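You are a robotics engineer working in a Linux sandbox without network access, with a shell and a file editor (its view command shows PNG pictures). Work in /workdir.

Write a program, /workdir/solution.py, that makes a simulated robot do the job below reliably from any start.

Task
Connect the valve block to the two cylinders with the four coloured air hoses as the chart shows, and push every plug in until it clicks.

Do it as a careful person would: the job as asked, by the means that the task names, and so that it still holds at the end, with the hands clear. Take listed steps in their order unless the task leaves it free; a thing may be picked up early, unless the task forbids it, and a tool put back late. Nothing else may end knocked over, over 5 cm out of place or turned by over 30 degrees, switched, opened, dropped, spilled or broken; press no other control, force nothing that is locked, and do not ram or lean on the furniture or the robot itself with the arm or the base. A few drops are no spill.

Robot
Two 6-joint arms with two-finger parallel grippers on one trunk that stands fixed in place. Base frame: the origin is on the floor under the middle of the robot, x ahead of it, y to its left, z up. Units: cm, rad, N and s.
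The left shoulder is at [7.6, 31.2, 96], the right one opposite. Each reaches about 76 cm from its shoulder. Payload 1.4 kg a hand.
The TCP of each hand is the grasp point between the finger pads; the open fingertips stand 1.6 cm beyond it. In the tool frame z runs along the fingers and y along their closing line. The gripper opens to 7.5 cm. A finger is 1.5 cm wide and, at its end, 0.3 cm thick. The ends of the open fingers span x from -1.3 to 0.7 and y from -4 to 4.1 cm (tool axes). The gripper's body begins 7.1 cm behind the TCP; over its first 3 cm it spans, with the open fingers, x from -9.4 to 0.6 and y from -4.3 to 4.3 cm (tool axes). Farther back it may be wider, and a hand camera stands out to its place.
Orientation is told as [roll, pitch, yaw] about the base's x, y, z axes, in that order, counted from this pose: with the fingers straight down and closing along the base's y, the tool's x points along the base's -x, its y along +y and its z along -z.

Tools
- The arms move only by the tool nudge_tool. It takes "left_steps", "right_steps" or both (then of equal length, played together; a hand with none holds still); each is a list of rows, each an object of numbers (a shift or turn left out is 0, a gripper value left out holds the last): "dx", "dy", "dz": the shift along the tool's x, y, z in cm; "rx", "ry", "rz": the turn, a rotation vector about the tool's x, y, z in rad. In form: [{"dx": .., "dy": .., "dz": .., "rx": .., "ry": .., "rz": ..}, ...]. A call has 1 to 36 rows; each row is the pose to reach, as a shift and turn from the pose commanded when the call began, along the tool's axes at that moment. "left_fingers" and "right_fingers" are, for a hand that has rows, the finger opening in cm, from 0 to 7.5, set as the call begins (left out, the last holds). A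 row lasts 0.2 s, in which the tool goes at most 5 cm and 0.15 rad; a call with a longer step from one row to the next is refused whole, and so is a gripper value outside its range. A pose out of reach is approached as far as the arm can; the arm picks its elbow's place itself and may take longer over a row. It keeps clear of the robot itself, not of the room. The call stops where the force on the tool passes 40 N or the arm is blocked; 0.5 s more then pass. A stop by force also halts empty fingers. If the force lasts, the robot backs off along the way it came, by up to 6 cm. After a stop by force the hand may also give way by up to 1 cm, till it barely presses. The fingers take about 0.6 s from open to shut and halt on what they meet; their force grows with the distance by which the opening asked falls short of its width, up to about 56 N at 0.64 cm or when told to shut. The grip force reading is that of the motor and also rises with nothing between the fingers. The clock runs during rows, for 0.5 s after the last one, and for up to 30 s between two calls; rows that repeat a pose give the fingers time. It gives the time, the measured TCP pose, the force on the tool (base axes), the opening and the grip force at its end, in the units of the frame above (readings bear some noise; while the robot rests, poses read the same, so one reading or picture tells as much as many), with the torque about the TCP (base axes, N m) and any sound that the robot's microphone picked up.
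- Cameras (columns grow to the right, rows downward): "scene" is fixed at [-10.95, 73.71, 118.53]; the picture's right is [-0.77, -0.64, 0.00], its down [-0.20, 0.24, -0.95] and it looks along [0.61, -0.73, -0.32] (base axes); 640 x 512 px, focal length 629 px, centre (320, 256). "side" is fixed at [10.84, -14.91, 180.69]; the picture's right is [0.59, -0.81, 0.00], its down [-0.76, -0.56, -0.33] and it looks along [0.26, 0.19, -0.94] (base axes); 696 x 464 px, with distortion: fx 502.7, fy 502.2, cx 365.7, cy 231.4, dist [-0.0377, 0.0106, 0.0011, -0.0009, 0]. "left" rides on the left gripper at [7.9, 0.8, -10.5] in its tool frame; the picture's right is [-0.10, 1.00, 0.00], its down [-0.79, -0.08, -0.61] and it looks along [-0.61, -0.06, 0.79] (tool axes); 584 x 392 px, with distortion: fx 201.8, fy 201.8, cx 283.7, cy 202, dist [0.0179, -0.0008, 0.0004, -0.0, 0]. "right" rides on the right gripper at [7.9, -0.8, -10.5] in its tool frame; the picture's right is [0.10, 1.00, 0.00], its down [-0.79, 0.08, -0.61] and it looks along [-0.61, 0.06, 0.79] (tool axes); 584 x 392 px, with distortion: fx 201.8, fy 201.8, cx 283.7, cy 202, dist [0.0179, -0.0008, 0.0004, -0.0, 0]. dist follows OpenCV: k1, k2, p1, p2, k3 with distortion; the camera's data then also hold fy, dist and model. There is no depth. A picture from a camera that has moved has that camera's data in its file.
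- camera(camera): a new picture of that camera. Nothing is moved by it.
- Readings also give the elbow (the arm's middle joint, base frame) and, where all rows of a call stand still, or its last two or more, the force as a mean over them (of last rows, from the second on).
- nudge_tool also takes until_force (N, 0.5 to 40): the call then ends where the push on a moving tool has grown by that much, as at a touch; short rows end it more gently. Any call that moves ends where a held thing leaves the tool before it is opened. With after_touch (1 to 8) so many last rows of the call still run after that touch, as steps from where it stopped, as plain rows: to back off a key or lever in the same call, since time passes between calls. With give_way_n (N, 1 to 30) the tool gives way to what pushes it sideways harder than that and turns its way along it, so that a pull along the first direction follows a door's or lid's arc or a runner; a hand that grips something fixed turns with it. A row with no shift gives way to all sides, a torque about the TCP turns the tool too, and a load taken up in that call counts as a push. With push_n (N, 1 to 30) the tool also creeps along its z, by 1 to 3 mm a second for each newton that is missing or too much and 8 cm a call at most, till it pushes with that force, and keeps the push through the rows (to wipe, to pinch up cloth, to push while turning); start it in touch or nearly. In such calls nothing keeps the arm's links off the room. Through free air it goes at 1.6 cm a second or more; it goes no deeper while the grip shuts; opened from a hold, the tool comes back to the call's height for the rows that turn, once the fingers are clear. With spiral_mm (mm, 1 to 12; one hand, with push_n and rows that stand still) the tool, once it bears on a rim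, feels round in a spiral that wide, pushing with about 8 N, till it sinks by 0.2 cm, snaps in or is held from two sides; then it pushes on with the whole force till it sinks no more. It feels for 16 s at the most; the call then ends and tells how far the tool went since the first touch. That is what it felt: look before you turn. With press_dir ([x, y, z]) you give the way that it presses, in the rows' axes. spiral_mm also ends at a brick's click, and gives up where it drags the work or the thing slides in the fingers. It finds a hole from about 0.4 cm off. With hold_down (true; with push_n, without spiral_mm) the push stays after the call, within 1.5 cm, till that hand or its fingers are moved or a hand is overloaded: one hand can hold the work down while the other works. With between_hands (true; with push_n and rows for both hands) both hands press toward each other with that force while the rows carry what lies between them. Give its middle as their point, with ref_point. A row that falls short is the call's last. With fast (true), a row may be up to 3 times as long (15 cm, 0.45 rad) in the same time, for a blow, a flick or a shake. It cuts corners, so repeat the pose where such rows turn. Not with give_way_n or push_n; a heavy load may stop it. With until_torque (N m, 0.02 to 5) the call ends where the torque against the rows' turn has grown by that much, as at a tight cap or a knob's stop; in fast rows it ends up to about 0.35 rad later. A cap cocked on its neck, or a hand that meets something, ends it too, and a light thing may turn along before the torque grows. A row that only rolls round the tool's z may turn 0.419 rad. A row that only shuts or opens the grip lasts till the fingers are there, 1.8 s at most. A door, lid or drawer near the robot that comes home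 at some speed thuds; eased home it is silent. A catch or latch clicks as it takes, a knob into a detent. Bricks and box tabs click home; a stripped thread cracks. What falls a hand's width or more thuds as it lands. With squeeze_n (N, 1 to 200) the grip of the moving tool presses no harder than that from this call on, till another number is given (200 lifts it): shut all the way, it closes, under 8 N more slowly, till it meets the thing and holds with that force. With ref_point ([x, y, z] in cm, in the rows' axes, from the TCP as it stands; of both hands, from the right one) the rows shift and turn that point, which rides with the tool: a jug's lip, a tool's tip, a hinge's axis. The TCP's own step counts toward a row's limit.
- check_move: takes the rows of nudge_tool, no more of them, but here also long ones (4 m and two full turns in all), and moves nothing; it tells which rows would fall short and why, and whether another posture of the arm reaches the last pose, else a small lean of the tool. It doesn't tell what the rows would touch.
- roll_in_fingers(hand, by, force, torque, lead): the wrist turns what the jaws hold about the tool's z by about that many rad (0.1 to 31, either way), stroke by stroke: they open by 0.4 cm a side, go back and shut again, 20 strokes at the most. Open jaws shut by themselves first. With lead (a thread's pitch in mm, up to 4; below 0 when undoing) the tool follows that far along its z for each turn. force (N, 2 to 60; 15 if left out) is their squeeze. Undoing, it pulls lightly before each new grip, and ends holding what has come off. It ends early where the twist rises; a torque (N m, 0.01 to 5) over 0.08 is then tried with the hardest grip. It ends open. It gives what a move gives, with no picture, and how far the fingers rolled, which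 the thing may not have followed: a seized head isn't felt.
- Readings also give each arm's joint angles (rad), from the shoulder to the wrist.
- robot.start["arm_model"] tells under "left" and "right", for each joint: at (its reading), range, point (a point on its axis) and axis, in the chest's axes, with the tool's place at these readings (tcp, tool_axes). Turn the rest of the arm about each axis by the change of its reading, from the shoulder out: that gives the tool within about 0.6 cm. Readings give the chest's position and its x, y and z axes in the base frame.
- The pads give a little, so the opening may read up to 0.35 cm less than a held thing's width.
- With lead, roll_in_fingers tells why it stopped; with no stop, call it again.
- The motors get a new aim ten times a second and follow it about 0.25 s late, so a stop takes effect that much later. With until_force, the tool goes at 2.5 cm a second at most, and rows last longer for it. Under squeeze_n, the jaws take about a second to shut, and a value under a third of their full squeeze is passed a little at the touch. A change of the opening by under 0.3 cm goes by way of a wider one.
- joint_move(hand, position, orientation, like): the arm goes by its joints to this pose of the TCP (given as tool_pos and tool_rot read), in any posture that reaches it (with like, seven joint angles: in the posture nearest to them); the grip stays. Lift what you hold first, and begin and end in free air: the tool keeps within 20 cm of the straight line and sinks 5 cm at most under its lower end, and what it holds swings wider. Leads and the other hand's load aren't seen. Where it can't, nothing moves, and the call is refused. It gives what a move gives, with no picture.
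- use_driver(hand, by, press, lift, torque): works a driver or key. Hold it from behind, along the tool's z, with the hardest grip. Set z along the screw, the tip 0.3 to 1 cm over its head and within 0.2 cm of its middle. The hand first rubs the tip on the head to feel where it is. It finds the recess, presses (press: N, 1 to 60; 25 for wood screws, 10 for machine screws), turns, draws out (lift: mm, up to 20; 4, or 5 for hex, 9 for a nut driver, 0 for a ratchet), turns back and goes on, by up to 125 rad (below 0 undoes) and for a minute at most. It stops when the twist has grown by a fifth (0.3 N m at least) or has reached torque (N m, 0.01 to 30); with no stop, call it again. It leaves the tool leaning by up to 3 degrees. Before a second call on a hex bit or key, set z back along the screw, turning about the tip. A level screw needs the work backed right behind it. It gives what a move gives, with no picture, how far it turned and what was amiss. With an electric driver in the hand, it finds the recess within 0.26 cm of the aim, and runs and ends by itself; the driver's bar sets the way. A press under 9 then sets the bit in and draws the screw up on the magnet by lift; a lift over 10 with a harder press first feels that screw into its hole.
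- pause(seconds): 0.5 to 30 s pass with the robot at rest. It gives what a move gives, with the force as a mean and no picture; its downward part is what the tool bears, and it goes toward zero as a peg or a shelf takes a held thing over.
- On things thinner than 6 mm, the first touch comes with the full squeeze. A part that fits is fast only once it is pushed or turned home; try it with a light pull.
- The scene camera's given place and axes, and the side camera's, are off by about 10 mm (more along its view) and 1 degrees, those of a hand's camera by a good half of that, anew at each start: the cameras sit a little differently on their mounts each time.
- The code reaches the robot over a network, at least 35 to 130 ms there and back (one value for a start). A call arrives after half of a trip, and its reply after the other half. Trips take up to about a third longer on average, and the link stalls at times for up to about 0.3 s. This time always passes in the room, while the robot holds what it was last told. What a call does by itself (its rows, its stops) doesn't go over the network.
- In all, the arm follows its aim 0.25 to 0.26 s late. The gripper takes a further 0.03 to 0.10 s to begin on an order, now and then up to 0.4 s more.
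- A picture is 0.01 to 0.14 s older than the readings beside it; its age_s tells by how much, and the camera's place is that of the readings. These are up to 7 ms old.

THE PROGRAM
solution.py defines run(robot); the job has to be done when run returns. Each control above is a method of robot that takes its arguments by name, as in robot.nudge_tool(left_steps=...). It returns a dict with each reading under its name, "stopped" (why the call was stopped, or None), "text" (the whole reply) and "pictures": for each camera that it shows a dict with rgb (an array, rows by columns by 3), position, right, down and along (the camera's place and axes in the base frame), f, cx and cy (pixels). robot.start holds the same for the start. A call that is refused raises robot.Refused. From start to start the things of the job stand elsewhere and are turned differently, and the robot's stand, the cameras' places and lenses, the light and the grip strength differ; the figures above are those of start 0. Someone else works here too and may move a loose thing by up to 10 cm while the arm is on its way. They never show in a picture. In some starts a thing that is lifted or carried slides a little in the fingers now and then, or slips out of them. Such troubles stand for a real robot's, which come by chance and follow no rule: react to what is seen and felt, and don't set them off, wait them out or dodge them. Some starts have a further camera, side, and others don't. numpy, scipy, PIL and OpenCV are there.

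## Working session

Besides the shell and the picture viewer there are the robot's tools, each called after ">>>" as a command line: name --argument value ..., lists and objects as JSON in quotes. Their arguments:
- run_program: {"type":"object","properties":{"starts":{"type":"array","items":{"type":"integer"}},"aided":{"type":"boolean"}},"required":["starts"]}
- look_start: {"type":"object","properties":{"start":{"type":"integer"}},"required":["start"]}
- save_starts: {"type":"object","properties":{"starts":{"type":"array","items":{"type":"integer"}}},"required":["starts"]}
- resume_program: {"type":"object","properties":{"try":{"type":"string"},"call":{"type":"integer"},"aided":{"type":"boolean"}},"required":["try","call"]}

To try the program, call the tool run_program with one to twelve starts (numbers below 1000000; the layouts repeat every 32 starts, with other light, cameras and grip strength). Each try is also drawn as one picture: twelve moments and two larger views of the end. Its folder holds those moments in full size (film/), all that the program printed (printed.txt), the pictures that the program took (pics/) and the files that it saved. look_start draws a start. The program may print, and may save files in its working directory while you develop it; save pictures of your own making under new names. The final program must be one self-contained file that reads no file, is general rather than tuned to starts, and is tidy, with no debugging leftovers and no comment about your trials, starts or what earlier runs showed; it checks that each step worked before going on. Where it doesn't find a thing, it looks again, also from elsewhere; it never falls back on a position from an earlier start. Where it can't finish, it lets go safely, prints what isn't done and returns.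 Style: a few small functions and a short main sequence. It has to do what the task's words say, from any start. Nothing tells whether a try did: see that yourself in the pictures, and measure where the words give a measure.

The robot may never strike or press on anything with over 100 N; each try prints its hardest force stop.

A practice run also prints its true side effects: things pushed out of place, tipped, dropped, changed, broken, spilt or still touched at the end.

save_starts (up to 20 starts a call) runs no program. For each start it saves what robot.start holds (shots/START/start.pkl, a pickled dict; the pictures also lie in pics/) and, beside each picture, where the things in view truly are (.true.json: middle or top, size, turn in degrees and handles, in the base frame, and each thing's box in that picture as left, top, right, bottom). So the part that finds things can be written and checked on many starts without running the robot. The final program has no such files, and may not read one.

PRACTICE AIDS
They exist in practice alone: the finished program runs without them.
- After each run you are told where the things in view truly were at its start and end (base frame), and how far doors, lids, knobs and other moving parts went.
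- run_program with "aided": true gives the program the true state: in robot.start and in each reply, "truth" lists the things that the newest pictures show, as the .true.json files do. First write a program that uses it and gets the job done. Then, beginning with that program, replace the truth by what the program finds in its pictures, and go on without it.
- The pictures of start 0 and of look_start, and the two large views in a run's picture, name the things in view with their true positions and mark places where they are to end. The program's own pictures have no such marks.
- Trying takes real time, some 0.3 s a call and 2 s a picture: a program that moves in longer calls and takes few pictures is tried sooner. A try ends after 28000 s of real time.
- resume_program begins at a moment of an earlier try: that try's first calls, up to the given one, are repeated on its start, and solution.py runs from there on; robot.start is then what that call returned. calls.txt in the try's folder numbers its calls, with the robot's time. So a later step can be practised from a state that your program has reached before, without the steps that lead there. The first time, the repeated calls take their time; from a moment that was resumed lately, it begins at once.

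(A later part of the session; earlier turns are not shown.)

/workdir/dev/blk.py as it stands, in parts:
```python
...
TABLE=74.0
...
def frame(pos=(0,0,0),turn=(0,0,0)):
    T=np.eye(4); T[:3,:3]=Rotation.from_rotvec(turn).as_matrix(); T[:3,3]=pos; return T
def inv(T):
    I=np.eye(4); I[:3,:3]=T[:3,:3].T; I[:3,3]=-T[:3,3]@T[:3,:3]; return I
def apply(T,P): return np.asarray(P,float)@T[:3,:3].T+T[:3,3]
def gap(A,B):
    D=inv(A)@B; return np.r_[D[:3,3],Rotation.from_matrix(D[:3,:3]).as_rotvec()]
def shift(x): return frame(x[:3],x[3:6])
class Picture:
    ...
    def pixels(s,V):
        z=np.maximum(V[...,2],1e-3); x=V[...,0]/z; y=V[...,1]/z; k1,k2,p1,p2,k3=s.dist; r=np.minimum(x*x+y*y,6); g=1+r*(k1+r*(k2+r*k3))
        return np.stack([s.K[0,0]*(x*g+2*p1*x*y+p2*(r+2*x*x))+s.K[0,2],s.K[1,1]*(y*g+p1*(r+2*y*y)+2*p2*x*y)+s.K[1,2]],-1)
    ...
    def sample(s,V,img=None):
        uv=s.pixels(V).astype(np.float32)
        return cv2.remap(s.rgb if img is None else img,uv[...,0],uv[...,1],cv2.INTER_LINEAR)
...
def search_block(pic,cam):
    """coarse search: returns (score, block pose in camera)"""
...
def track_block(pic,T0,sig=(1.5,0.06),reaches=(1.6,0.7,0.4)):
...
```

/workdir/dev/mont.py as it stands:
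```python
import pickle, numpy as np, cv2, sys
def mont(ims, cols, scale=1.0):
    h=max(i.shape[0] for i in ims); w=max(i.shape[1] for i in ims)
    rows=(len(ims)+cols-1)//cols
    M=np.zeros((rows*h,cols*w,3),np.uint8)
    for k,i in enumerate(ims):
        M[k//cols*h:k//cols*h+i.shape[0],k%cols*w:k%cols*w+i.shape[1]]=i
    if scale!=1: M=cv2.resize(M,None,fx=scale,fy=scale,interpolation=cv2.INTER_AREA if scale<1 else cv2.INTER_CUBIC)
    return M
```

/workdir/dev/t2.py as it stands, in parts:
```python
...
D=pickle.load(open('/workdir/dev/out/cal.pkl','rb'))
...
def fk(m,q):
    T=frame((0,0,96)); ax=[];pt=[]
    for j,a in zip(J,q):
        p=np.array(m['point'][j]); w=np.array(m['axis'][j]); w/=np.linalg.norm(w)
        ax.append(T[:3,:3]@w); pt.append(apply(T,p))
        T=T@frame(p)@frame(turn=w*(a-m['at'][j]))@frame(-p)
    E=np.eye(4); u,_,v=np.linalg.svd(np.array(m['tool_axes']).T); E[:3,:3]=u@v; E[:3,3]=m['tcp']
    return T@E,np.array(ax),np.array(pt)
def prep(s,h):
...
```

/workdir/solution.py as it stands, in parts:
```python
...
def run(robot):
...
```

```bash
cd /workdir; cat > dev/t3.py <<'E'
from t2 import *
def fit(s,h,mode,sub=None):
    O,M=prep(s,h); N=30
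    def poses(y,O):
        B=frame((y[21],y[22],TABLE+y[24]),(0,0,y[23]))@frame(turn=(y[25],y[26],0)); out=[]
        for o in O:
            arm=np.cross(o['pt'][4]*.6+o['tool'][:3,3]*.4-o['pt'],[0,0,-1.]); tq=(arm*o['ax']).sum(1)/30; dq=y[6:12]+y[12:18]*tq
            W=np.eye(4)
            for j in range(6): W=W@frame(o['pt'][j])@frame(turn=o['ax'][j]*dq[j])@frame(-o['pt'][j])
            C=W@o['cam']@inv(M)@frame(y[18:21])@M
            out.append((o,inv(C@shift(y[:6]))@B))
        return out
    sig=np.r_[[.6]*3,[.01]*3,1e-5,[.04]*5,[.02 if 'sag' in mode else 1e-5]*6,[1e-5]*3,30,30,1,2 if 'z' in mode else 1e-5,[.02 if 'tilt' in mode else 1e-5]*2,[.02 if 'scale' in mode else 1e-6]*2,.02 if 'foc' in mode else 1e-6]
    x0=np.zeros(N); x0[21]=48
    def res(x,O): return np.r_[np.concatenate([(o['pic'].pixels(apply(T,o['P']*[1,1+x[27],1+x[28]])*[1,1,1-x[29]])-o['uv']).ravel()/np.sqrt(len(o['P']))*2 for o,T in poses(x,O)]),(x-x0)/sig]
    x=x0.copy()
    for it in range(5):
        r=res(x,O); Jm=np.array([(res(x+np.eye(N)[i]*sig[i]*1e-3,O)-r)/1e-3 for i in range(N)]).T; x=x-np.linalg.lstsq(Jm,r,rcond=None)[0]*sig
    print(s,h[0],'%.2f'%np.sqrt((res(x,O)[:-N]**2).sum()/len(O)/4),x[:3],np.degrees(x[3:6]),'|',np.degrees(x[7:12]),'|',np.degrees(x[13:16]),'|',x[21:23],np.degrees(x[23]).round(1),x[24].round(2),np.degrees(x[25:27]),x[27:]*100)
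for mode in ('sag z','sag z tilt scale foc'):
    print(mode)
    for s in (0,1,4,11,24,26):
        for h in ('left','right'): fit(s,h,mode)
E
cd dev; python3 t3.py
```

```text
sag z
0 l 0.92 [ 0.18 -0.11  0.64] [-0.17 -0.2   0.06] | [-2.58  2.03  0.42  3.44 -2.47] | [ 1.14 -0.04  0.15] | [47.42  4.36] 1.0 0.2 [ 0. -0.] [ 0. -0.  0.]
0 r 0.93 [-0.06  0.02 -1.29] [ 0.06  0.14 -0.09] | [-2.08  1.06  2.66 -0.91 -2.19] | [1.01 0.2  0.46] | [46.16  3.25] 0.2 0.43 [-0. -0.] [ 0. -0. -0.]
1 l 0.85 [-0.73 -0.29 -0.71] [ 0.09 -0.36  0.12] | [-1.13  0.62 -2.45  1.32 -1.99] | [ 0.89 -0.42  0.53] | [49.21 -1.37] 0.7 0.11 [ 0. -0.] [ 0. -0.  0.]
1 r 0.76 [ 0.43  0.9  -1.1 ] [-0.44  0.25 -0.22] | [-1.43  0.72 -1.34 -0.11 -4.22] | [ 0.67 -0.24  0.45] | [48.24 -2.24] -0.1 0.29 [-0. -0.] [ 0. -0. -0.]
4 l 0.80 [-0.43  0.32 -0.4 ] [-0.31  0.11  0.35] | [-1.15  0.82  1.47  1.74 -0.73] | [ 0.77 -0.28  0.81] | [47.1   3.54] 0.3 0.4 [0. 0.] [ 0. -0. -0.]
4 r 1.01 [ 0.42 -0.12  0.74] [-0.35  0.06 -0.48] | [-1.64  1.74  1.88  1.09 -5.25] | [ 0.95 -0.53  0.14] | [46.64  2.69] -0.2 0.14 [-0.  0.] [ 0. -0. -0.]
11 l 0.73 [-0.33  0.3  -0.24] [ 0.21 -0.04 -0.25] | [-0.93  0.32  0.63  0.5   3.51] | [ 0.66 -0.24  0.17] | [47.69  7.92] 0.3 0.47 [0. 0.] [ 0. -0.  0.]
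11 r 0.81 [ 0.33  0.41 -0.78] [ 0.21 -0.32 -0.43] | [-0.2   1.11  2.82  1.25 -1.28] | [ 0.59 -0.36  0.49] | [46.25  7.87] -0.2 0.14 [0. 0.] [ 0. -0.  0.]
24 l 0.92 [0.3  0.85 0.81] [-0.77  0.18  0.25] | [-2.64  1.2  -3.73  3.78 -0.92] | [ 1.22 -0.47  0.17] | [49.66 -0.81] 0.7 0.32 [ 0. -0.] [ 0. -0.  0.]
24 r 0.98 [ 0.13 -0.23 -0.26] [ 0.16 -0.26 -0.12] | [-1.48  0.48  5.65  0.67  1.5 ] | [ 0.75 -0.24  1.02] | [45.58 -2.02] -0.5 1.1 [-0. -0.] [ 0. -0. -0.]
26 l 0.96 [-0.43  0.26 -1.55] [-0.57  0.33  0.14] | [-1.3   0.06  1.2  -0.63  2.54] | [0.79 0.36 0.87] | [ 47.07 -12.18] -0.4 0.27 [-0. -0.] [ 0. -0.  0.]
26 r 0.63 [-0.08  0.64  0.43] [-0.33  0.29 -0.09] | [-0.87  0.72 -1.56 -0.32 -3.59] | [ 0.64 -0.26  0.4 ] | [ 48.27 -12.18] -0.1 0.07 [-0.  0.] [ 0. -0. -0.]
sag z tilt scale foc
0 l 0.87 [ 0.18 -0.15  0.66] [-0.24 -0.11  0.12] | [-1.13  1.18  0.3   3.6  -2.5 ] | [0.98 0.25 0.4 ] | [47.53  4.46] 1.1 -0.41 [0.66 0.04] [ 0.29 -0.39 -0.26]
0 r 0.89 [-0.09  0.   -1.25] [ 0.07  0.1  -0.1 ] | [-0.52  0.15  2.51 -0.77 -2.24] | [0.67 0.35 1.12] | [46.45  3.36] 0.1 -0.09 [-0.44  0.31] [ 0.89  0.18 -0.41]
1 l 0.84 [-0.71 -0.31 -0.72] [ 0.07 -0.37  0.1 ] | [-0.44  0.18 -2.5   1.38 -2.02] | [ 0.7  -0.38  0.84] | [49.39 -1.45] 0.7 -0.07 [0.12 0.13] [ 0.5  -0.15 -0.1 ]
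1 r 0.73 [ 0.43  0.87 -1.01] [-0.48  0.21 -0.26] | [-0.53  0.22 -1.47  0.03 -4.22] | [ 0.52 -0.17  0.78] | [48.42 -2.24] -0.1 -0.02 [-0.32  0.07] [ 0.51 -0.27 -0.62]
4 l 0.78 [-0.42  0.32 -0.31] [-0.27  0.13  0.36] | [-0.29  0.45  1.33  1.83 -0.7 ] | [ 0.57 -0.21  1.04] | [47.18  3.54] 0.4 0.11 [0.22 0.58] [ 0.35 -0.33 -0.53]
4 r 0.98 [ 0.4  -0.14  0.82] [-0.31  0.04 -0.49] | [-0.26  1.15  1.73  1.14 -5.19] | [ 0.58 -0.49  0.58] | [46.8   2.77] -0.3 -0.32 [-0.26  0.73] [ 0.64 -0.06 -0.51]
11 l 0.71 [-0.31  0.27 -0.25] [ 0.21 -0.01 -0.23] | [-0.42  0.02  0.57  0.58  3.5 ] | [ 0.64 -0.17  0.42] | [47.73  8.  ] 0.4 0.23 [0.28 0.34] [ 0.17 -0.61  0.07]
11 r 0.80 [ 0.32  0.38 -0.76] [ 0.22 -0.29 -0.4 ] | [-0.18  1.19  2.86  1.19 -1.23] | [ 0.49 -0.46  0.49] | [46.24  7.92] -0.2 0.21 [0.14 0.3 ] [ 0.09 -0.31 -0.04]
24 l 0.88 [0.32 0.82 0.78] [-0.78  0.19  0.26] | [-1.3   0.33 -3.85  3.91 -1.02] | [ 0.97 -0.27  0.69] | [49.94 -0.87] 0.8 -0.17 [0.44 0.14] [ 0.71 -0.24  0.08]
24 r 0.95 [ 0.1  -0.27 -0.1 ] [ 0.12 -0.25 -0.12] | [-0.45 -0.04  5.49  0.79  1.54] | [ 0.42 -0.14  1.3 ] | [45.79 -1.95] -0.6 0.86 [-0.14  0.26] [ 0.67 -0.43 -0.94]
26 l 0.95 [-0.41  0.18 -1.56] [-0.61  0.29  0.09] | [-0.93 -0.11  1.13 -0.62  2.55] | [0.59 0.31 1.1 ] | [ 47.23 -12.35] -0.3 0.26 [-0.09 -0.01] [ 0.58 -0.16 -0.07]
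26 r 0.60 [-0.05  0.68  0.48] [-0.23  0.26 -0.12] | [-0.3   0.6  -1.67 -0.29 -3.56] | [ 0.55 -0.27  0.46] | [ 48.22 -12.2 ] -0.2 -0.17 [-0.18  0.76] [ 0.09 -0.49 -0.23]
```

```bash
cd /workdir
python3 - <<'E'
import pickle, numpy as np, cv2, sys
sys.path.insert(0,'/workdir/dev')
from mont import mont
ims=[]
for s,h in ((0,'left'),(11,'right'),(26,'left')):
    L=pickle.load(open(f'runs/005_start{s}/log.pkl','rb'))
    for t,r in L:
        if t in('open','mid','shut') and h in r['pictures']:
            ims.append(cv2.convertScaleAbs(r['pictures'][h]['rgb'][::-1,::-1,::-1][90:260,190:410],alpha=1.5))
ims=[i for k,i in enumerate(ims) if k%4!=0]
cv2.imwrite('/workdir/dev/out/z.png',mont(ims,3,2.4))
E
```

```text
(no output)
```

View /workdir/dev/out/z.png

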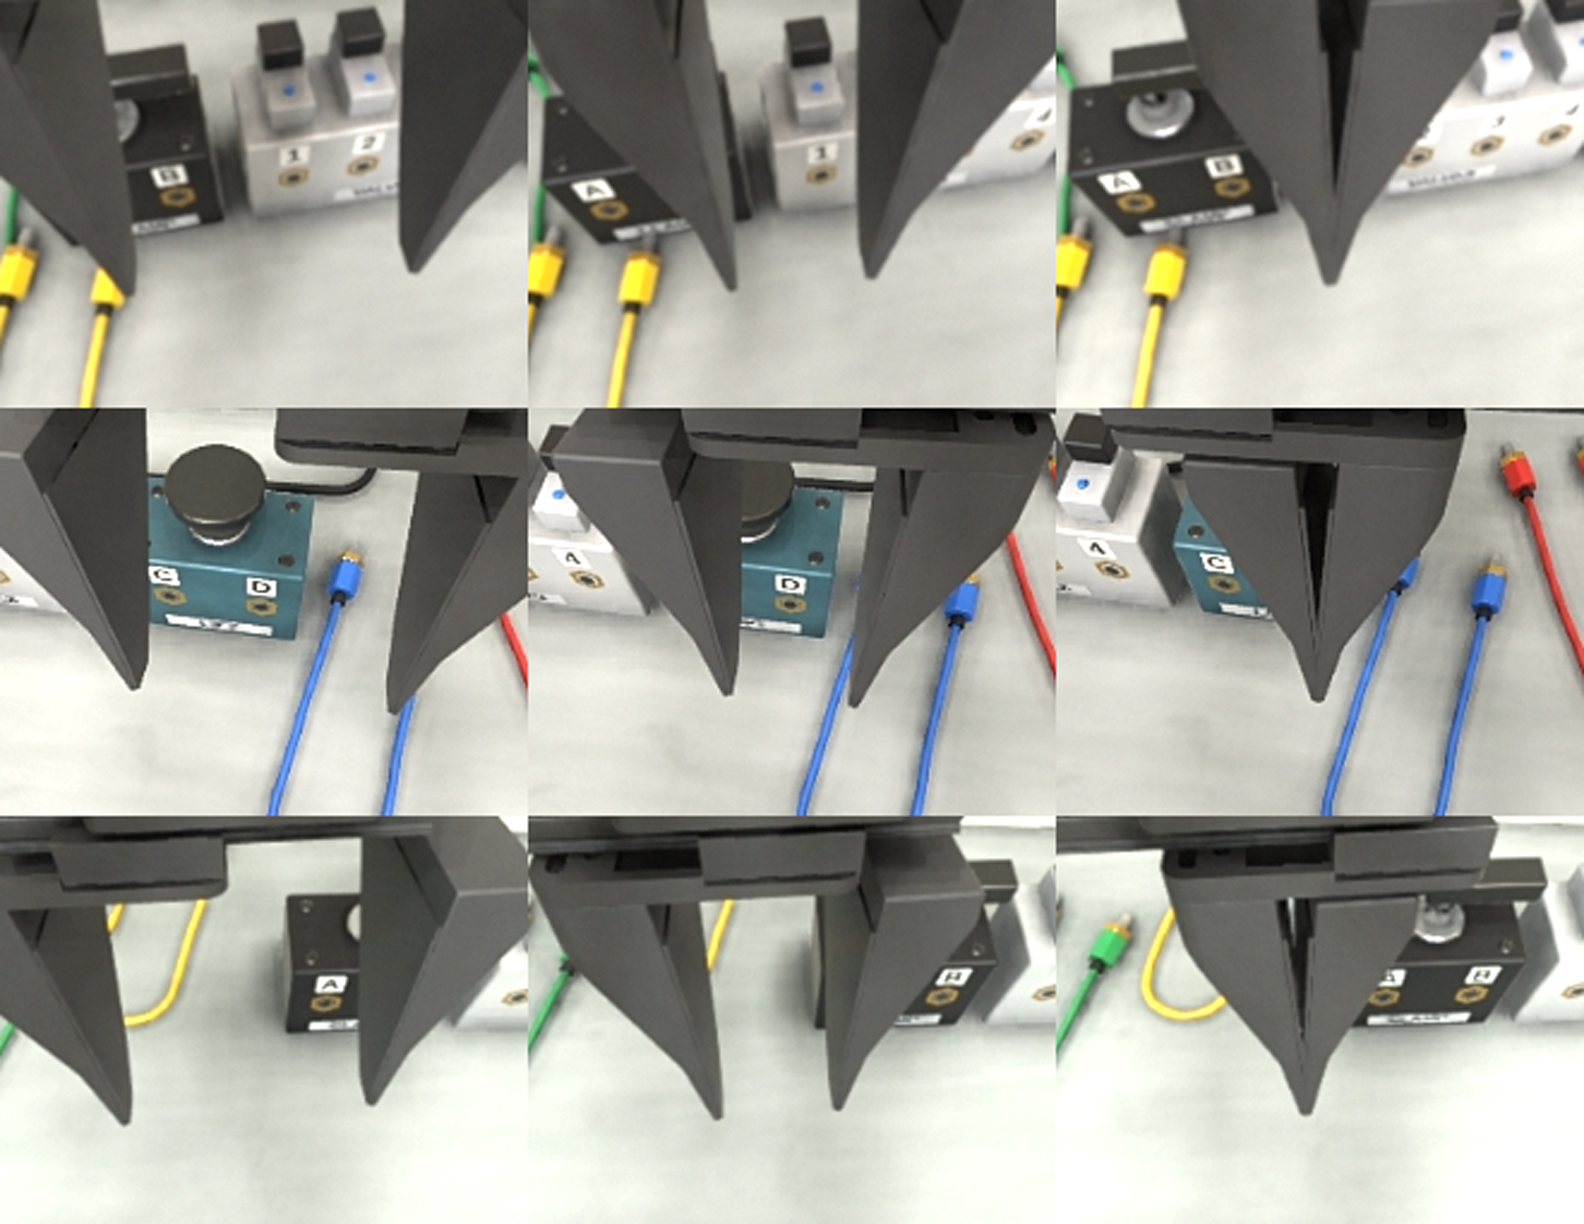

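```bash
cd /workdir/dev; cat > t4.py <<'E'
from t2 import *
import re,subprocess
def tip(pic,dark,uv0,down):
    """lowest point of the dark finger near uv0"""
    k=4; side=np.array([-down[1],down[0]]); a,b=np.meshgrid(np.arange(-28,28,1/k),np.arange(-45,28,1/k))
    uv=(uv0+a[...,None]*side+b[...,None]*down).astype(np.float32); g=cv2.remap(dark,uv[...,0],uv[...,1],cv2.INTER_CUBIC)
    lo,hi=np.percentile(g[:20*k],8),np.percentile(g[-15*k:],60)
    n,lab,st,_=cv2.connectedComponentsWithStats((g<(lo+hi)/2).astype(np.uint8))
    i=max((i for i in range(1,n) if st[i,1]==0),key=lambda i:st[i,4]); m=lab==i
    rows=np.nonzero(m.sum(1)>=1.5*k)[0]; r=rows[-1]
    c=np.nonzero(m[r-k:r+1])[1].mean()
    return uv0+(c/k-28)*side+(r/k-45)*down
txt=subprocess.run('python3 t3.py | head -13 | tail -12',shell=True,capture_output=True,text=True).stdout.splitlines()
for ln in txt:
    s=int(ln.split()[0]); h={'l':'left','r':'right'}[ln.split()[1]]; v=[np.array(t.split(),float) for t in re.findall(r'\[([^\]]*)\]',ln)]
    L=pickle.load(open(f'/workdir/runs/005_start{s}/log.pkl','rb')); O,M=prep(s,h)
    C=[(t,r) for t,r in L if t in('open','mid','shut') and h in r['pictures']]; P=[Picture(r['pictures'][h]) for t,r in C]
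    p=P[0]; dark=np.maximum(P[0].rgb.max(2),P[1].rgb.max(2)); w=C[0][1]['read'][h+'_grip_width']
    Mt=M@frame(v[0],np.radians(v[1])); X=np.array([[.65,s_*(w/2+.15),1.6] for s_ in (-1,1)])
    e=p.pixels(apply(inv(M),X)); side=(e[1]-e[0])/np.linalg.norm(e[1]-e[0]); down=np.array([side[1],-side[0]])
    uv=np.array([tip(p,dark,u,down) for u in e])
    f=least_squares(lambda x:np.r_[(p.pixels(apply(inv(M@shift(x)),X))-uv).ravel()/.3,x[3:]/.005],np.zeros(6)).x
    f2=least_squares(lambda x:(p.pixels(apply(inv(Mt),X+x))-uv).ravel(),np.zeros(3))
    print(s,h,w,'tips',f[:3],np.degrees(f[3:]),'BA',v[0],v[1],'tip offset under BA',f2.x,f2.fun)
print(M)
E
python3 t4.py
```

```text
0 left 7.5 tips [ 0.29 -0.3   0.89] [ 0.02 -0.04  0.35] BA [ 0.18 -0.11  0.64] [-0.17 -0.2   0.06] tip offset under BA [-0.01 -0.16 -0.34] [-0.04 -0.48  0.04  0.47]
0 right 7.52 tips [-0.29 -0.24 -1.12] [ 0.    0.   -0.05] BA [-0.06  0.02 -1.29] [ 0.06  0.14 -0.09] tip offset under BA [-0.05  0.28 -0.29] [ 0.   -0.02 -0.    0.02]
1 left 7.5 tips [-0.77 -0.61 -0.53] [-0.01  0.02 -0.22] BA [-0.73 -0.29 -0.71] [ 0.09 -0.36  0.12] tip offset under BA [-0.12 -0.06 -0.32] [ 0.04  0.49 -0.04 -0.47]
1 right 7.49 tips [0.99 0.84 1.77] [ 0.16  0.65 -3.52] BA [ 0.43  0.9  -1.1 ] [-0.44  0.25 -0.22] tip offset under BA [ 1.57 -0.68 -2.31] [-0.51  5.38  0.51 -5.61]
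4 left 7.48 tips [-0.32  0.06 -0.09] [ 0.01 -0.03  0.24] BA [-0.43  0.32 -0.4 ] [-0.31  0.11  0.35] tip offset under BA [-0.07 -0.08 -0.45] [-0.   -0.05  0.    0.05]
4 right 7.49 tips [ 0.06 -0.35  0.93] [ 0.02  0.04 -0.36] BA [ 0.42 -0.12  0.74] [-0.35  0.06 -0.48] tip offset under BA [-0.11  0.38 -0.34] [-0.01  0.08  0.01 -0.08]
11 left 7.5 tips [-0.29 -0.12  0.07] [-0.01  0.02 -0.14] BA [-0.33  0.3  -0.24] [ 0.21 -0.04 -0.25] tip offset under BA [-0.1  -0.06 -0.47] [-0.   -0.01  0.    0.01]
11 right 7.47 tips [-0.07  0.1  -0.31] [ 0.02  0.04 -0.31] BA [ 0.33  0.41 -0.78] [ 0.21 -0.32 -0.43] tip offset under BA [ 0.11  0.29 -0.53] [-0.01  0.1   0.01 -0.1 ]
24 left 7.49 tips [0.46 0.81 1.14] [-0.01  0.03 -0.16] BA [0.3  0.85 0.81] [-0.77  0.18  0.25] tip offset under BA [ 0.02 -0.11 -0.36] [ 0.04  0.47 -0.04 -0.45]
24 right 7.51 tips [-0.14 -0.5   0.03] [-0.02 -0.03  0.33] BA [ 0.13 -0.23 -0.26] [ 0.16 -0.26 -0.12] tip offset under BA [ 0.02  0.2  -0.37] [ 0.05 -0.6  -0.05  0.62]
26 left 7.49 tips [-0.45  0.34 -1.24] [-0.01  0.02 -0.19] BA [-0.43  0.26 -1.55] [-0.57  0.33  0.14] tip offset under BA [ 0.11  0.13 -0.27] [ 0.03  0.36 -0.03 -0.35]
26 right 7.48 tips [-0.03  0.39  0.69] [ 0.  0. -0.] BA [-0.08  0.64  0.43] [-0.33  0.29 -0.09] tip offset under BA [-0.1   0.03 -0.41] [ 0.01 -0.12 -0.01  0.12]
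[[  0.1   -0.79  -0.61   7.88]
 [  1.     0.08   0.06  -0.74]
 [  0.    -0.61   0.79 -10.41]
 [  0.     0.     0.     1.  ]]
```

```bash
cd /workdir/dev
cat > t5.py <<'E'
from t2 import *
m=D[0,'left']['model']; lim=np.array(m['range'])[J]
R0=np.diag([-1.,1.,-1.])
def hand(p,yaw,pitch):
    T=frame(p); T[:3,:3]=Rotation.from_euler('ZY',[yaw,-pitch]).as_matrix()@R0; return T
def ik(T,q):
    for it in range(30):
        F,ax,pt=fk(m,q); e=np.r_[T[:3,3]-F[:3,3],20*Rotation.from_matrix(T[:3,:3]@F[:3,:3].T).as_rotvec()]
        if np.linalg.norm(e)<0.02: return q
        Jm=np.r_[np.cross(ax,F[:3,3]-pt).T,20*ax.T]; d=np.linalg.solve(Jm.T@Jm+np.eye(6)*1,Jm.T@e); q=np.clip(q+d*min(1,.5/abs(d).max()),lim[:,0],lim[:,1])
    return None
q0=np.array([0,1.2,1.5,0,1.57,0])
o=D[0,'left']['obs']
for k in o[::5]:
    r=k['read']; T=frame(r['left_tool_pos']); T[:3,:3]=Rotation.from_euler('xyz',r['left_tool_rot']).as_matrix()@R0
    print(gap(T,fk(m,np.array(r['left_joint angles'])[J])[0]))
for th in (25,30,40,50):
    print('ports',th,[(y,None if (q:=ik(hand((45.5,y,78.3),0,np.radians(th)),q0)) is None else q.round(1)[[2,4,5]].tolist()) for y in (0,-8,-12,-16,-20,-24)])
for yaw in (0,-30,30):
  print('yaw',yaw)
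  for x in (72,68,64,60,56,50,44,38,32,26):
    print(x,' '.join(('%3d'%next((th for th in (30,25,35,20,40,45,50,55,10,0) if ik(hand((x,y,75.5),np.radians(yaw),np.radians(th)),q0) is not None),-1)) for y in range(56,-25,-8)))
for s in range(32):
    d=pickle.load(open(f'/workdir/shots/{s}/start.pkl','rb')); out=[]
    for c in ('scene','side'):
        p=Picture(d['pictures'][c]); G=np.stack(np.meshgrid(np.arange(35,70,.25),np.arange(-45,20,.25),[79.],indexing='ij'),-1)[:,:,0]
        im=p.sample(apply(inv(p.read),G)); t=(im[...,1]>1.35*im[...,0])&(im[...,2]>im[...,1])&(im[...,2]<1.25*im[...,1])
        n,lab,st,ce=cv2.connectedComponentsWithStats(t.astype(np.uint8))
        if n>1 and st[1:,4].max()>300: i=1+st[1:,4].argmax(); out.append((round(35+ce[i][1]/4),round(-45+ce[i][0]/4+16)))
    print(s,out,end='; ')
E
python3 t5.py
```

```text
[ 0.01 -0.04 -0.04  0.   -0.    0.  ]
[-0.01 -0.02  0.03 -0.    0.   -0.  ]
[ 0.09  0.03  0.04 -0.    0.   -0.  ]
[ 0.03  0.03 -0.   -0.    0.    0.  ]
ports 25 [(0, [1.4, 1.8, 0.6]), (-8, [0.9, 1.9, 0.8]), (-12, None), (-16, None), (-20, None), (-24, None)]
ports 30 [(0, [1.5, 1.9, 0.6]), (-8, [1.1, 1.9, 0.8]), (-12, [0.7, 2.0, 0.8]), (-16, None), (-20, None), (-24, None)]
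ports 40 [(0, [1.7, 2.0, 0.6]), (-8, [1.3, 2.1, 0.7]), (-12, [1.0, 2.1, 0.8]), (-16, [0.5, 2.1, 0.8]), (-20, None), (-24, None)]
ports 50 [(0, [1.9, 2.1, 0.6]), (-8, [1.5, 2.2, 0.7]), (-12, [1.2, 2.2, 0.7]), (-16, [0.9, 2.3, 0.8]), (-20, None), (-24, None)]
yaw 0
72  -1  50  45  45  45  50  55  -1  -1  -1  -1
68  50  40  35  35  35  40  45  55  -1  -1  -1
64  40  30  30  30  30  30  35  45  -1  -1  -1
60  30  30  30  30  30  30  30  35  50  -1  -1
56  30  30  30  30  30  30  30  30  40  -1  -1
50  30  30  30  30  30  30  30  30  30  50  -1
44  30  30  30  30  30  30  30  30  30  35  -1
38  30  30  30  30  30  30  30  30  30  30  -1
32  30  30  30  30  30  30  30  30  30  30  55
26  30  30  30  30  30  30  30  30  30  30  50
yaw -30
72  -1  -1  55  50  50  50  55  -1  -1  -1  -1
68  -1  55  40  35  35  40  45  50  -1  -1  -1
64  -1  40  30  30  30  30  35  40  55  -1  -1
60  40  30  30  30  30  30  30  30  45  -1  -1
56  30  30  30  30  30  30  30  30  35  50  -1
50  30  30  30  30  30  30  30  30  30  40  55
44  30  30  30  30  30  30  30  30  30  30  45
38  30  30  30  30  30  30  30  30  30  30  40
32  30  30  30  30  30  30  30  30  30  30  30
26  30  30  30  30  30  30  30  30  30  30  30
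yaw 30
72  -1  50  50  50  50  -1  -1  -1  -1  -1  -1
68  45  40  35  35  40  45  -1  -1  -1  -1  -1
64  35  30  30  30  30  35  45  -1  -1  -1  -1
60  30  30  30  30  30  30  30  55  -1  -1  -1
56  30  30  30  30  30  30  30  40  -1  -1  -1
50  30  30  30  30  30  30  30  30  -1  -1  -1
44  30  30  30  30  30  30  30  30  30  -1  -1
38  30  30  30  30  30  30  30  30  30  -1  -1
32  30  30  30  30  30  30  30  30  30  30  -1
26  30  30  30  30  30  30  30  30  30  30  -1
0 [(45, 6), (53, 2)]; 1 []; 2 [(51, -2)]; 3 [(50, -7), (52, -10)]; 4 []; 5 [(54, 3), (53, 4)]; 6 [(52, 9)]; 7 [(51, -4)]; 8 [(49, -3)]; 9 [(53, -1)]; 10 [(51, -6), (51, 0)]; 11 [(52, 3)]; 12 [(51, -8), (51, -7)]; 13 []; 14 [(48, 0)]; 15 [(53, 0)]; 16 [(52, -4), (51, -4)]; 17 [(52, -6)]; 18 [(50, -2)]; 19 [(55, -4)]; 20 [(57, 4)]; 21 [(50, -1), (48, -8)]; 22 [(49, 2), (52, 3)]; 23 [(52, -4), (49, -6)]; 24 [(49, -6)]; 25 [(53, -2), (49, -2)]; 26 [(54, -11)]; 27 [(52, 0)]; 28 [(50, -2)]; 29 [(51, -2), (47, 4)]; 30 [(52, -3)]; 31 [(51, -2)]; 
```

```bash
cd /workdir/dev
cat > core.py <<'E'
import cv2
import numpy as np
from scipy.optimize import least_squares
from scipy.spatial.transform import Rotation
from blk import *

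DOWN = np.diag([-1.0, 1.0, -1.0])
TIP = np.array([0.62, 0.15, 1.22])
LOG = []


def spin(w):
    return cv2.Rodrigues(np.asarray(w, float))[0]


def frame(pos=(0, 0, 0), turn=(0, 0, 0)):
    T = np.eye(4)
    T[:3, :3] = spin(turn)
    T[:3, 3] = pos
    return T


def shift(x):
    return frame(x[:3], x[3:6])


def gap(A, B):
    D = inv(A) @ B
    return np.r_[D[:3, 3], Rotation.from_matrix(D[:3, :3]).as_rotvec()]


def hinge(point, turn):
    T = frame(turn=turn)
    T[:3, 3] = point - T[:3, :3] @ point
    return T


def hand_pose(pos, yaw, lean):
    T = frame(pos)
    T[:3, :3] = spin((0, 0, yaw)) @ spin((0, -lean, 0)) @ DOWN
    return T


def solve(residual, x, steps=6, eps=1e-3):
    for _ in range(steps):
        r = residual(x)
        J = np.array([(residual(x + d) - r) / eps for d in np.eye(len(x)) * eps]).T
        step = np.linalg.lstsq(J, r, rcond=None)[0]
        x = x - step
        if abs(step).max() < 0.01:
            break
    return x, J


def soften(e):
    n = np.linalg.norm(e, axis=1, keepdims=True) + 1e-9
    return (e * np.sqrt(np.log1p(n * n)) / n).ravel()


class Arm:
    MEAN = np.r_[47.5, 0, 0, 0, 0, 0, -0.014, 0.008, 0, 0, 0, 0.012, -0.002, 0.01, np.zeros(6)]
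    SPREAD = np.r_[20, 20, 0.3, 0.4, 0.005, 0.005, 0.012, 0.012, 0.05, 0.035, 0.06, 0.004, 0.004, 0.006, 0.5, 0.5, 1.0, 0.007, 0.007, 0.007]
    PLAY = np.r_[0.1, 0.1, 0.1, 0.004, 0.004, 0.004]

    def __init__(self, robot, name, state):
        self.robot, self.name, self.state = robot, name, state
        self.side = 1 if name == 'left' else -1
        model = robot.start['arm_model'][name]
        self.used = [j for j, a in enumerate(model['axis']) if np.any(a)]
        self.axes = np.array(model['axis'])[self.used]
        self.axes /= np.linalg.norm(self.axes, axis=1, keepdims=True)
        chest = np.array(robot.start['chest position'])
        self.points = np.array(model['point'])[self.used] + chest
        self.zero = np.array(model['at'])[self.used]
        self.limits = np.array(model['range'])[self.used]
        self.rest = frame(chest + model['tcp'], Rotation.from_matrix(np.transpose(model['tool_axes'])).as_rotvec())
        self.mount = frame((7.92, 0.77 * self.side, -10.42))
        self.mount[:3, :3] = self.read_pose()[:3, :3].T @ Picture(robot.start['pictures'][name]).read[:3, :3]
        self.x, self.root = self.MEAN.copy(), np.diag(self.SPREAD)

    def get(self, key):
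        return np.array(self.state[f'{self.name}_{key}'])

    def joints(self):
        return self.get('joint angles')[self.used]

    def read_pose(self):
        T = frame(self.get('tool_pos'))
        T[:3, :3] = Rotation.from_euler('xyz', self.get('tool_rot')).as_matrix() @ DOWN
        return T

    def forward(self, q):
        T, axes, points = np.eye(4), [], []
        for axis, point, angle in zip(self.axes, self.points, q - self.zero):
            axes.append(T[:3, :3] @ axis)
            points.append(apply(T, point))
            T = T @ hinge(point, axis * angle)
        return T @ self.rest, np.array(axes), np.array(points)

    def inverse(self, T, margin=0.0):
        away = T[:2, 3] - self.points[0, :2]
        q = np.array([self.axes[0, 2] * np.arctan2(away[1], away[0]), 1.2, 1.5, 0.2, 1.57, 0])
        q[0] += self.zero[0] - self.axes[0, 2] * np.arctan2(*(self.points[3, :2] - self.points[0, :2])[::-1])
        for _ in range(25):
            F, axes, points = self.forward(q)
            e = np.r_[T[:3, 3] - F[:3, 3], 20 * Rotation.from_matrix(T[:3, :3] @ F[:3, :3].T).as_rotvec()]
            if np.linalg.norm(e) < 0.05:
                return q, True
            J = np.r_[np.cross(axes, F[:3, 3] - points).T, 20 * axes.T]
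            step = np.linalg.solve(J.T @ J + np.eye(6), J.T @ e)
            q = np.clip(q + step * min(1, 0.5 / abs(step).max()), self.limits[:, 0] + margin, self.limits[:, 1] - margin)
        return q, False

    def correction(self, x, links):
        """Takes a pose as the motors read it to where it truly is in the block's frame."""
        F, axes, points = links
        lever = 0.6 * points[4] + 0.4 * F[:3, 3] - points
        load = (lever[:, 0] * axes[:, 1] - lever[:, 1] * axes[:, 0]) / 30
        T = inv(frame((x[0], x[1], TABLE + x[3]), (x[4], x[5], x[2])))
        for axis, point, angle in zip(axes[1:], points[1:], x[6:11] + np.r_[x[11:14], 0, 0] * load[1:]):
            T = T @ hinge(point, axis * angle)
        return T

    def eye(self, x=None):
        return self.mount @ shift((self.x if x is None else x)[14:20])

    def pose(self):
        return self.correction(self.x, self.forward(self.joints())) @ self.read_pose()

    def to_read(self, T, margin=0.0):
        read, ok = inv(self.correction(self.x, self.forward(self.joints()))) @ T, False
        for _ in range(2):
            q, ok = self.inverse(read, margin)
            read = inv(self.correction(self.x, self.forward(q))) @ T
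        return read, ok

    def reaches(self, T):
        return self.to_read(T, 0.1)[1]

    def nudge(self, rows, fingers=None, **options):
        rows = [dict(zip(('dx', 'dy', 'dz', 'rx', 'ry', 'rz'), map(float, row))) for row in rows]
        if fingers is not None:
            options[self.name + '_fingers'] = float(fingers)
        reply = self.robot.nudge_tool(**{self.name + '_steps': rows}, **options)
        LOG.append(('nudge', self.name, dict(reply)))
        self.state.update(reply)
        return reply

    def go_read(self, *goals, step=3.0, **options):
        path = [self.read_pose()]
        for goal in goals:
            last = path[-1]
            d = gap(last, goal)
            n = int(np.ceil(max(np.linalg.norm(d[:3]) / step, np.linalg.norm(d[3:]) / min(0.13, 0.05 * step), 0.5)))
            path += [last @ shift(d * k / n) for k in range(1, n + 1)]
        for k in range(0, len(path) - 1, 36):
            reply = self.nudge([gap(path[k], T) for T in path[k + 1:k + 37]], **options)
            if reply['stopped']:
                break
        return reply

    def go(self, *goals, **options):
        return self.go_read(*(self.to_read(T)[0] for T in goals), **options)

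    def learn(self, residual, extra=0):
        """Updates the error model with a measurement; `extra` counts unknowns that belong to this measurement alone."""
        n = len(self.x)
        z, J = solve(lambda z: np.r_[residual(self.x + self.root @ z[:n], z[n:]), z], np.zeros(n + extra))
        self.x = self.x + self.root @ z[:n]
        self.root = self.root @ np.linalg.cholesky(np.linalg.inv(J.T @ J)[:n, :n])
        return z[n:]

    def shoot(self, tag=''):
        reply = self.robot.camera(camera=self.name)
        LOG.append(('cam', self.name, dict(reply), dict(self.state), tag))
        return self.develop(reply['pictures'][self.name])

    def develop(self, raw):
        pic = Picture(raw)
        pic.links, pic.opening = self.forward(self.joints()), float(self.get('grip_width'))
        pic.tool_read = pic.read @ inv(self.mount)
        self.place(pic)
        return pic

    def place(self, pic, play=np.zeros(6)):
        pic.tool = self.correction(self.x, pic.links) @ pic.tool_read @ shift(play * self.PLAY)
        pic.pose = pic.tool @ self.eye()

    def register(self, pic, guess=None, least=7):
        """Places the picture by the block's face if that is in view, and learns from it."""
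        seen = track_block(pic, inv(pic.pose) if guess is None else guess, *(((0.7, 0.02), (1.0, 0.5)) if guess is None else ((3, 0.15),)))
        pic.marks = 0 if seen is None else len(seen[1])
        if pic.marks < least:
            return False
        points, pixels = seen[1:3]

        def residual(x, play):
            T = self.correction(x, pic.links) @ pic.tool_read @ shift(play * self.PLAY) @ self.eye(x)
            return (pic.pixels(apply(inv(T), points)) - pixels).ravel() / 0.4
        self.place(pic, self.learn(residual, 6))
        return True

    def look(self, tag=''):
        pic = self.shoot(tag)
        self.register(pic)
        LOG[-1] += (pic.pose, pic.tool, pic.marks)
        return pic


def fingertip(bright, pixel, down):
    k, side = 4, np.array([-down[1], down[0]])
    a, b = np.meshgrid(np.arange(-28, 28, 1 / k), np.arange(-45, 28, 1 / k))
    uv = (pixel + a[..., None] * side + b[..., None] * down).astype(np.float32)
    patch = cv2.remap(bright, uv[..., 0], uv[..., 1], cv2.INTER_CUBIC)
    level = (np.percentile(patch[:20 * k], 8) + np.percentile(patch[-15 * k:], 30)) / 2
    n, labels, stats, _ = cv2.connectedComponentsWithStats((patch < level).astype(np.uint8))
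    finger = labels == 1 + np.argmax(stats[1:, 4] * (stats[1:, 1] == 0))
    row = np.nonzero(finger.sum(1) >= 1.5 * k)[0][-1]
    return pixel + (np.nonzero(finger[row - k:row + 1])[1].mean() / k - 28) * side + (row / k - 45) * down


def learn_fingertips(arm, pics):
    bright = np.sort([p.rgb.max(2) for p in pics], axis=0)[-2]
    tips = TIP * [[1, -1, 1], [1, 1, 1]] + [[0, -pics[0].opening / 2, 0], [0, pics[0].opening / 2, 0]]
    guess = pics[0].pixels(apply(inv(arm.eye()), tips))
    across = (guess[1] - guess[0]) / np.linalg.norm(guess[1] - guess[0])
    seen = np.array([fingertip(bright, p, np.array([across[1], -across[0]])) for p in guess])
    arm.learn(lambda x, _: (pics[0].pixels(apply(inv(arm.eye(x)), tips)) - seen).ravel() / 0.3)
    return seen, guess, pics[0].pixels(apply(inv(arm.eye()), tips)) - seen


def calibrate(arm):
    s = arm.side
    arm.go_read(hand_pose((33, 25 * s, 99), 0, 0.3), hand_pose((34, 8 * s, 93), 0, 0.55), step=4, fingers=7.5)
    pic = arm.shoot('survey')
    score, guess = search_block(pic, pic.read)
    ok = arm.register(pic, guess)
    print(arm.name, 'block', score, ok, pic.marks, arm.x[:3])
    pics = [pic]
    y0 = -arm.x[1]
    for x, y, z, yaw, lean in ((-10, 2, 14, 0, 0.1), (-11, -4, 12, 0.4, 0.6), (-9, 4, 9, 0, 0.55), (-10, 16, 12, -0.45, 0.3), (-13, 18, 16, 0.1, -0.1), (-12, 24, 14, -0.3, 0.7)):
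        arm.go(hand_pose((x, s * y + y0 / 2, z), s * yaw, lean))
        pics.append(arm.look('cal'))
    print([p.marks for p in pics], learn_fingertips(arm, pics)[2].ravel())
    print(arm.x[:4], np.degrees(arm.x[6:11]), arm.x[14:17])


def park(arm):
    arm.go_read(hand_pose((32, 32 * arm.side, 98), 0, 0.2), hand_pose((28, 44 * arm.side, 99), 0, 0), step=4)
E
cat > ../solution.py <<'E'
import sys; sys.path.insert(0,'/workdir/dev')
from core import *
import pickle
np.set_printoptions(precision=2,suppress=True,linewidth=200)
def run(robot):
    st=dict(robot.start); L,R=Arm(robot,'left',st),Arm(robot,'right',st)
    try:
        park(L); park(R)
        for A in (L,R):
            calibrate(A)
            T=st['truth']
            for t in T:
                if 'hose' in t['name'] and t['centre'][1]*A.side>0:
                    for c in t['corners']:
                        if c[2]<74.8: continue
                        p=min((u for u in T if u['name']==t['name'].split()[0]+' plug'),key=lambda u:np.linalg.norm(np.subtract(u['centre'],c)))['centre']
                        yaw=np.arctan2(p[1]-c[1],p[0]-c[0]); P=np.array(p)-[A.x[0],A.x[1],74]; d=np.array([np.cos(yaw),np.sin(yaw),0])
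                        A.go(hand_pose(P-5*d+[0,0,14],yaw,0.5),fingers=4.2); A.look('high')
                        if P[0]<-6 or abs(P[1])>28:
                            A.go(hand_pose(P-2*d+[0,0,4],yaw,0.55)); A.look('low'); A.go(hand_pose(P-5*d+[0,0,14],yaw,0.5))
            park(A)
    finally:
        pickle.dump(LOG,open('log.pkl','wb'))
E
```

```text
(no output)
```

>>> run_program --starts '[10,11]' --aided true

```text
start 10: the program ran to its end; ended at 77 s after 66 calls; force stops 0; side effects: none; picture: runs/006_start10/film.png
truly, at the start (base frame, cm): red air hose middle [42.2, -37.1, 74.4]; red plug middle [54.2, -39.8, 74.9], turned -27.0 degrees; red plug middle [51.3, -45.3, 74.9], turned -27.0 degrees; yellow air hose middle [31.7, 22.8, 74.4]; yellow plug middle [43.2, 27.1, 74.9], turned 8.0 degrees; yellow plug middle [43.9, 20.9, 74.9], turned 7.0 degrees; blue air hose middle [42.3, -27.4, 74.4]; blue plug middle [54.5, -27.7, 74.9], turned -17.0 degrees; blue plug middle [52.9, -33.7, 74.9], turned -14.0 degrees; green air hose middle [38.5, 42.1, 74.4]; green plug middle [50.2, 38.5, 74.9], turned -32.0 degrees; green plug middle [47.0, 33.2, 74.9], turned -30.0 degrees
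truly, at the end (base frame, cm): red air hose middle [42.2, -37.1, 74.4]; red plug middle [54.2, -39.8, 74.9], turned -27.0 degrees; red plug middle [51.3, -45.3, 74.9], turned -27.0 degrees; yellow air hose middle [31.7, 22.8, 74.4]; yellow plug middle [43.2, 27.1, 74.9], turned 8.0 degrees; yellow plug middle [43.9, 20.9, 74.9], turned 7.0 degrees; blue air hose middle [42.3, -27.4, 74.4]; blue plug middle [54.5, -27.7, 74.9], turned -17.0 degrees; blue plug middle [52.9, -33.7, 74.9], turned -14.0 degrees; green air hose middle [38.5, 42.1, 74.4]; green plug middle [50.2, 38.5, 74.9], turned -32.0 degrees; green plug middle [47.0, 33.2, 74.9], turned -30.0 degrees
left block 0.7797420620918274 True 25 [45.44 -3.17 -0.08]
[25, 20, 23, 19, 11, 21, 24] [-0.01  0.04  0.05 -0.03]
[46.69 -1.8   0.    0.26] [-1.11  0.85  2.11  1.1   4.29] [-0.17  0.63  0.48]
right block 0.7769973278045654 True 25 [47.23 -2.88 -0.02]
[25, 22, 25, 23, 15, 20, 25] [-0.11  0.02  0.08 -0.03]
[47.91 -3.   -0.01  0.01] [-1.09  1.01 -0.47  2.13 -2.73] [-0.07  0.2   0.96]

start 11: the program ran to its end; ended at 76 s after 66 calls; force stops 0; side effects: none; picture: runs/006_start11/film.png
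truly, at the start (base frame, cm): red air hose middle [52.4, -30.6, 74.4]; red plug middle [63.1, -24.4, 74.9], turned 16.0 degrees; red plug middle [64.7, -30.4, 74.9], turned 16.0 degrees; yellow air hose middle [33.9, 33.0, 74.4]; yellow plug middle [44.5, 39.1, 74.9], turned 16.0 degrees; yellow plug middle [46.1, 33.2, 74.9], turned 18.0 degrees; blue air hose middle [41.4, -17.0, 74.4]; blue plug middle [53.6, -16.3, 74.9], turned -12.0 degrees; blue plug middle [52.4, -22.3, 74.9], turned -9.0 degrees; green air hose middle [57.8, 44.4, 74.4]; green plug middle [70.0, 42.4, 74.9], turned -24.0 degrees; green plug middle [67.5, 36.7, 74.9], turned -23.0 degrees
truly, at the end (base frame, cm): red air hose middle [52.4, -30.6, 74.4]; red plug middle [63.1, -24.4, 74.9], turned 16.0 degrees; red plug middle [64.7, -30.4, 74.9], turned 16.0 degrees; yellow air hose middle [33.9, 33.0, 74.4]; yellow plug middle [44.5, 39.1, 74.9], turned 16.0 degrees; yellow plug middle [46.1, 33.2, 74.9], turned 18.0 degrees; blue air hose middle [41.4, -17.0, 74.4]; blue plug middle [53.6, -16.3, 74.9], turned -12.0 degrees; blue plug middle [52.4, -22.3, 74.9], turned -9.0 degrees; green air hose middle [57.8, 44.4, 74.4]; green plug middle [70.0, 42.4, 74.9], turned -24.0 degrees; green plug middle [67.5, 36.7, 74.9], turned -23.0 degrees
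left block 0.7307969927787781 True 25 [47.56  7.4  -0.04]
[25, 22, 23, 21, 17, 18, 25] [ 0.    0.06  0.02 -0.07]
[47.75  7.99  0.01  0.14] [-0.81  0.46  0.03  0.59  3.61] [-0.32  0.2  -0.18]
right block 0.7333868145942688 True 25 [46.37  7.96  0.02]
[25, 18, 22, 20, 13, 21, 25] [-0.07  0.07  0.05 -0.05]
[46.35  7.52 -0.01  0.41] [-0.78  0.88  3.18  1.41 -0.96] [ 0.02  0.35 -0.68]
```

```bash
cd /workdir; python3 - <<'E'
import pickle, numpy as np, cv2, sys
sys.path.insert(0,'/workdir/dev')
from mont import mont
ims=[];hi=[]
for s in (10,11):
    L=pickle.load(open(f'runs/006_start{s}/log.pkl','rb'))
    for e in L:
        if e[0]=='cam' and e[4]=='low': ims.append(e[2]['pictures'][e[1]]['rgb'][::-1,::-1,::-1][160:290,225:375])
        if e[0]=='cam' and e[4]=='high': hi.append(e[2]['pictures'][e[1]]['rgb'][::-1,::-1,::-1])
print(len(ims))
cv2.imwrite('/workdir/dev/out/z.png',mont(ims[:12],4,3))
cv2.imwrite('/workdir/dev/out/z2.png',mont([hi[0],hi[6],hi[10],hi[15]],2,1))
E
```

```text
12
```

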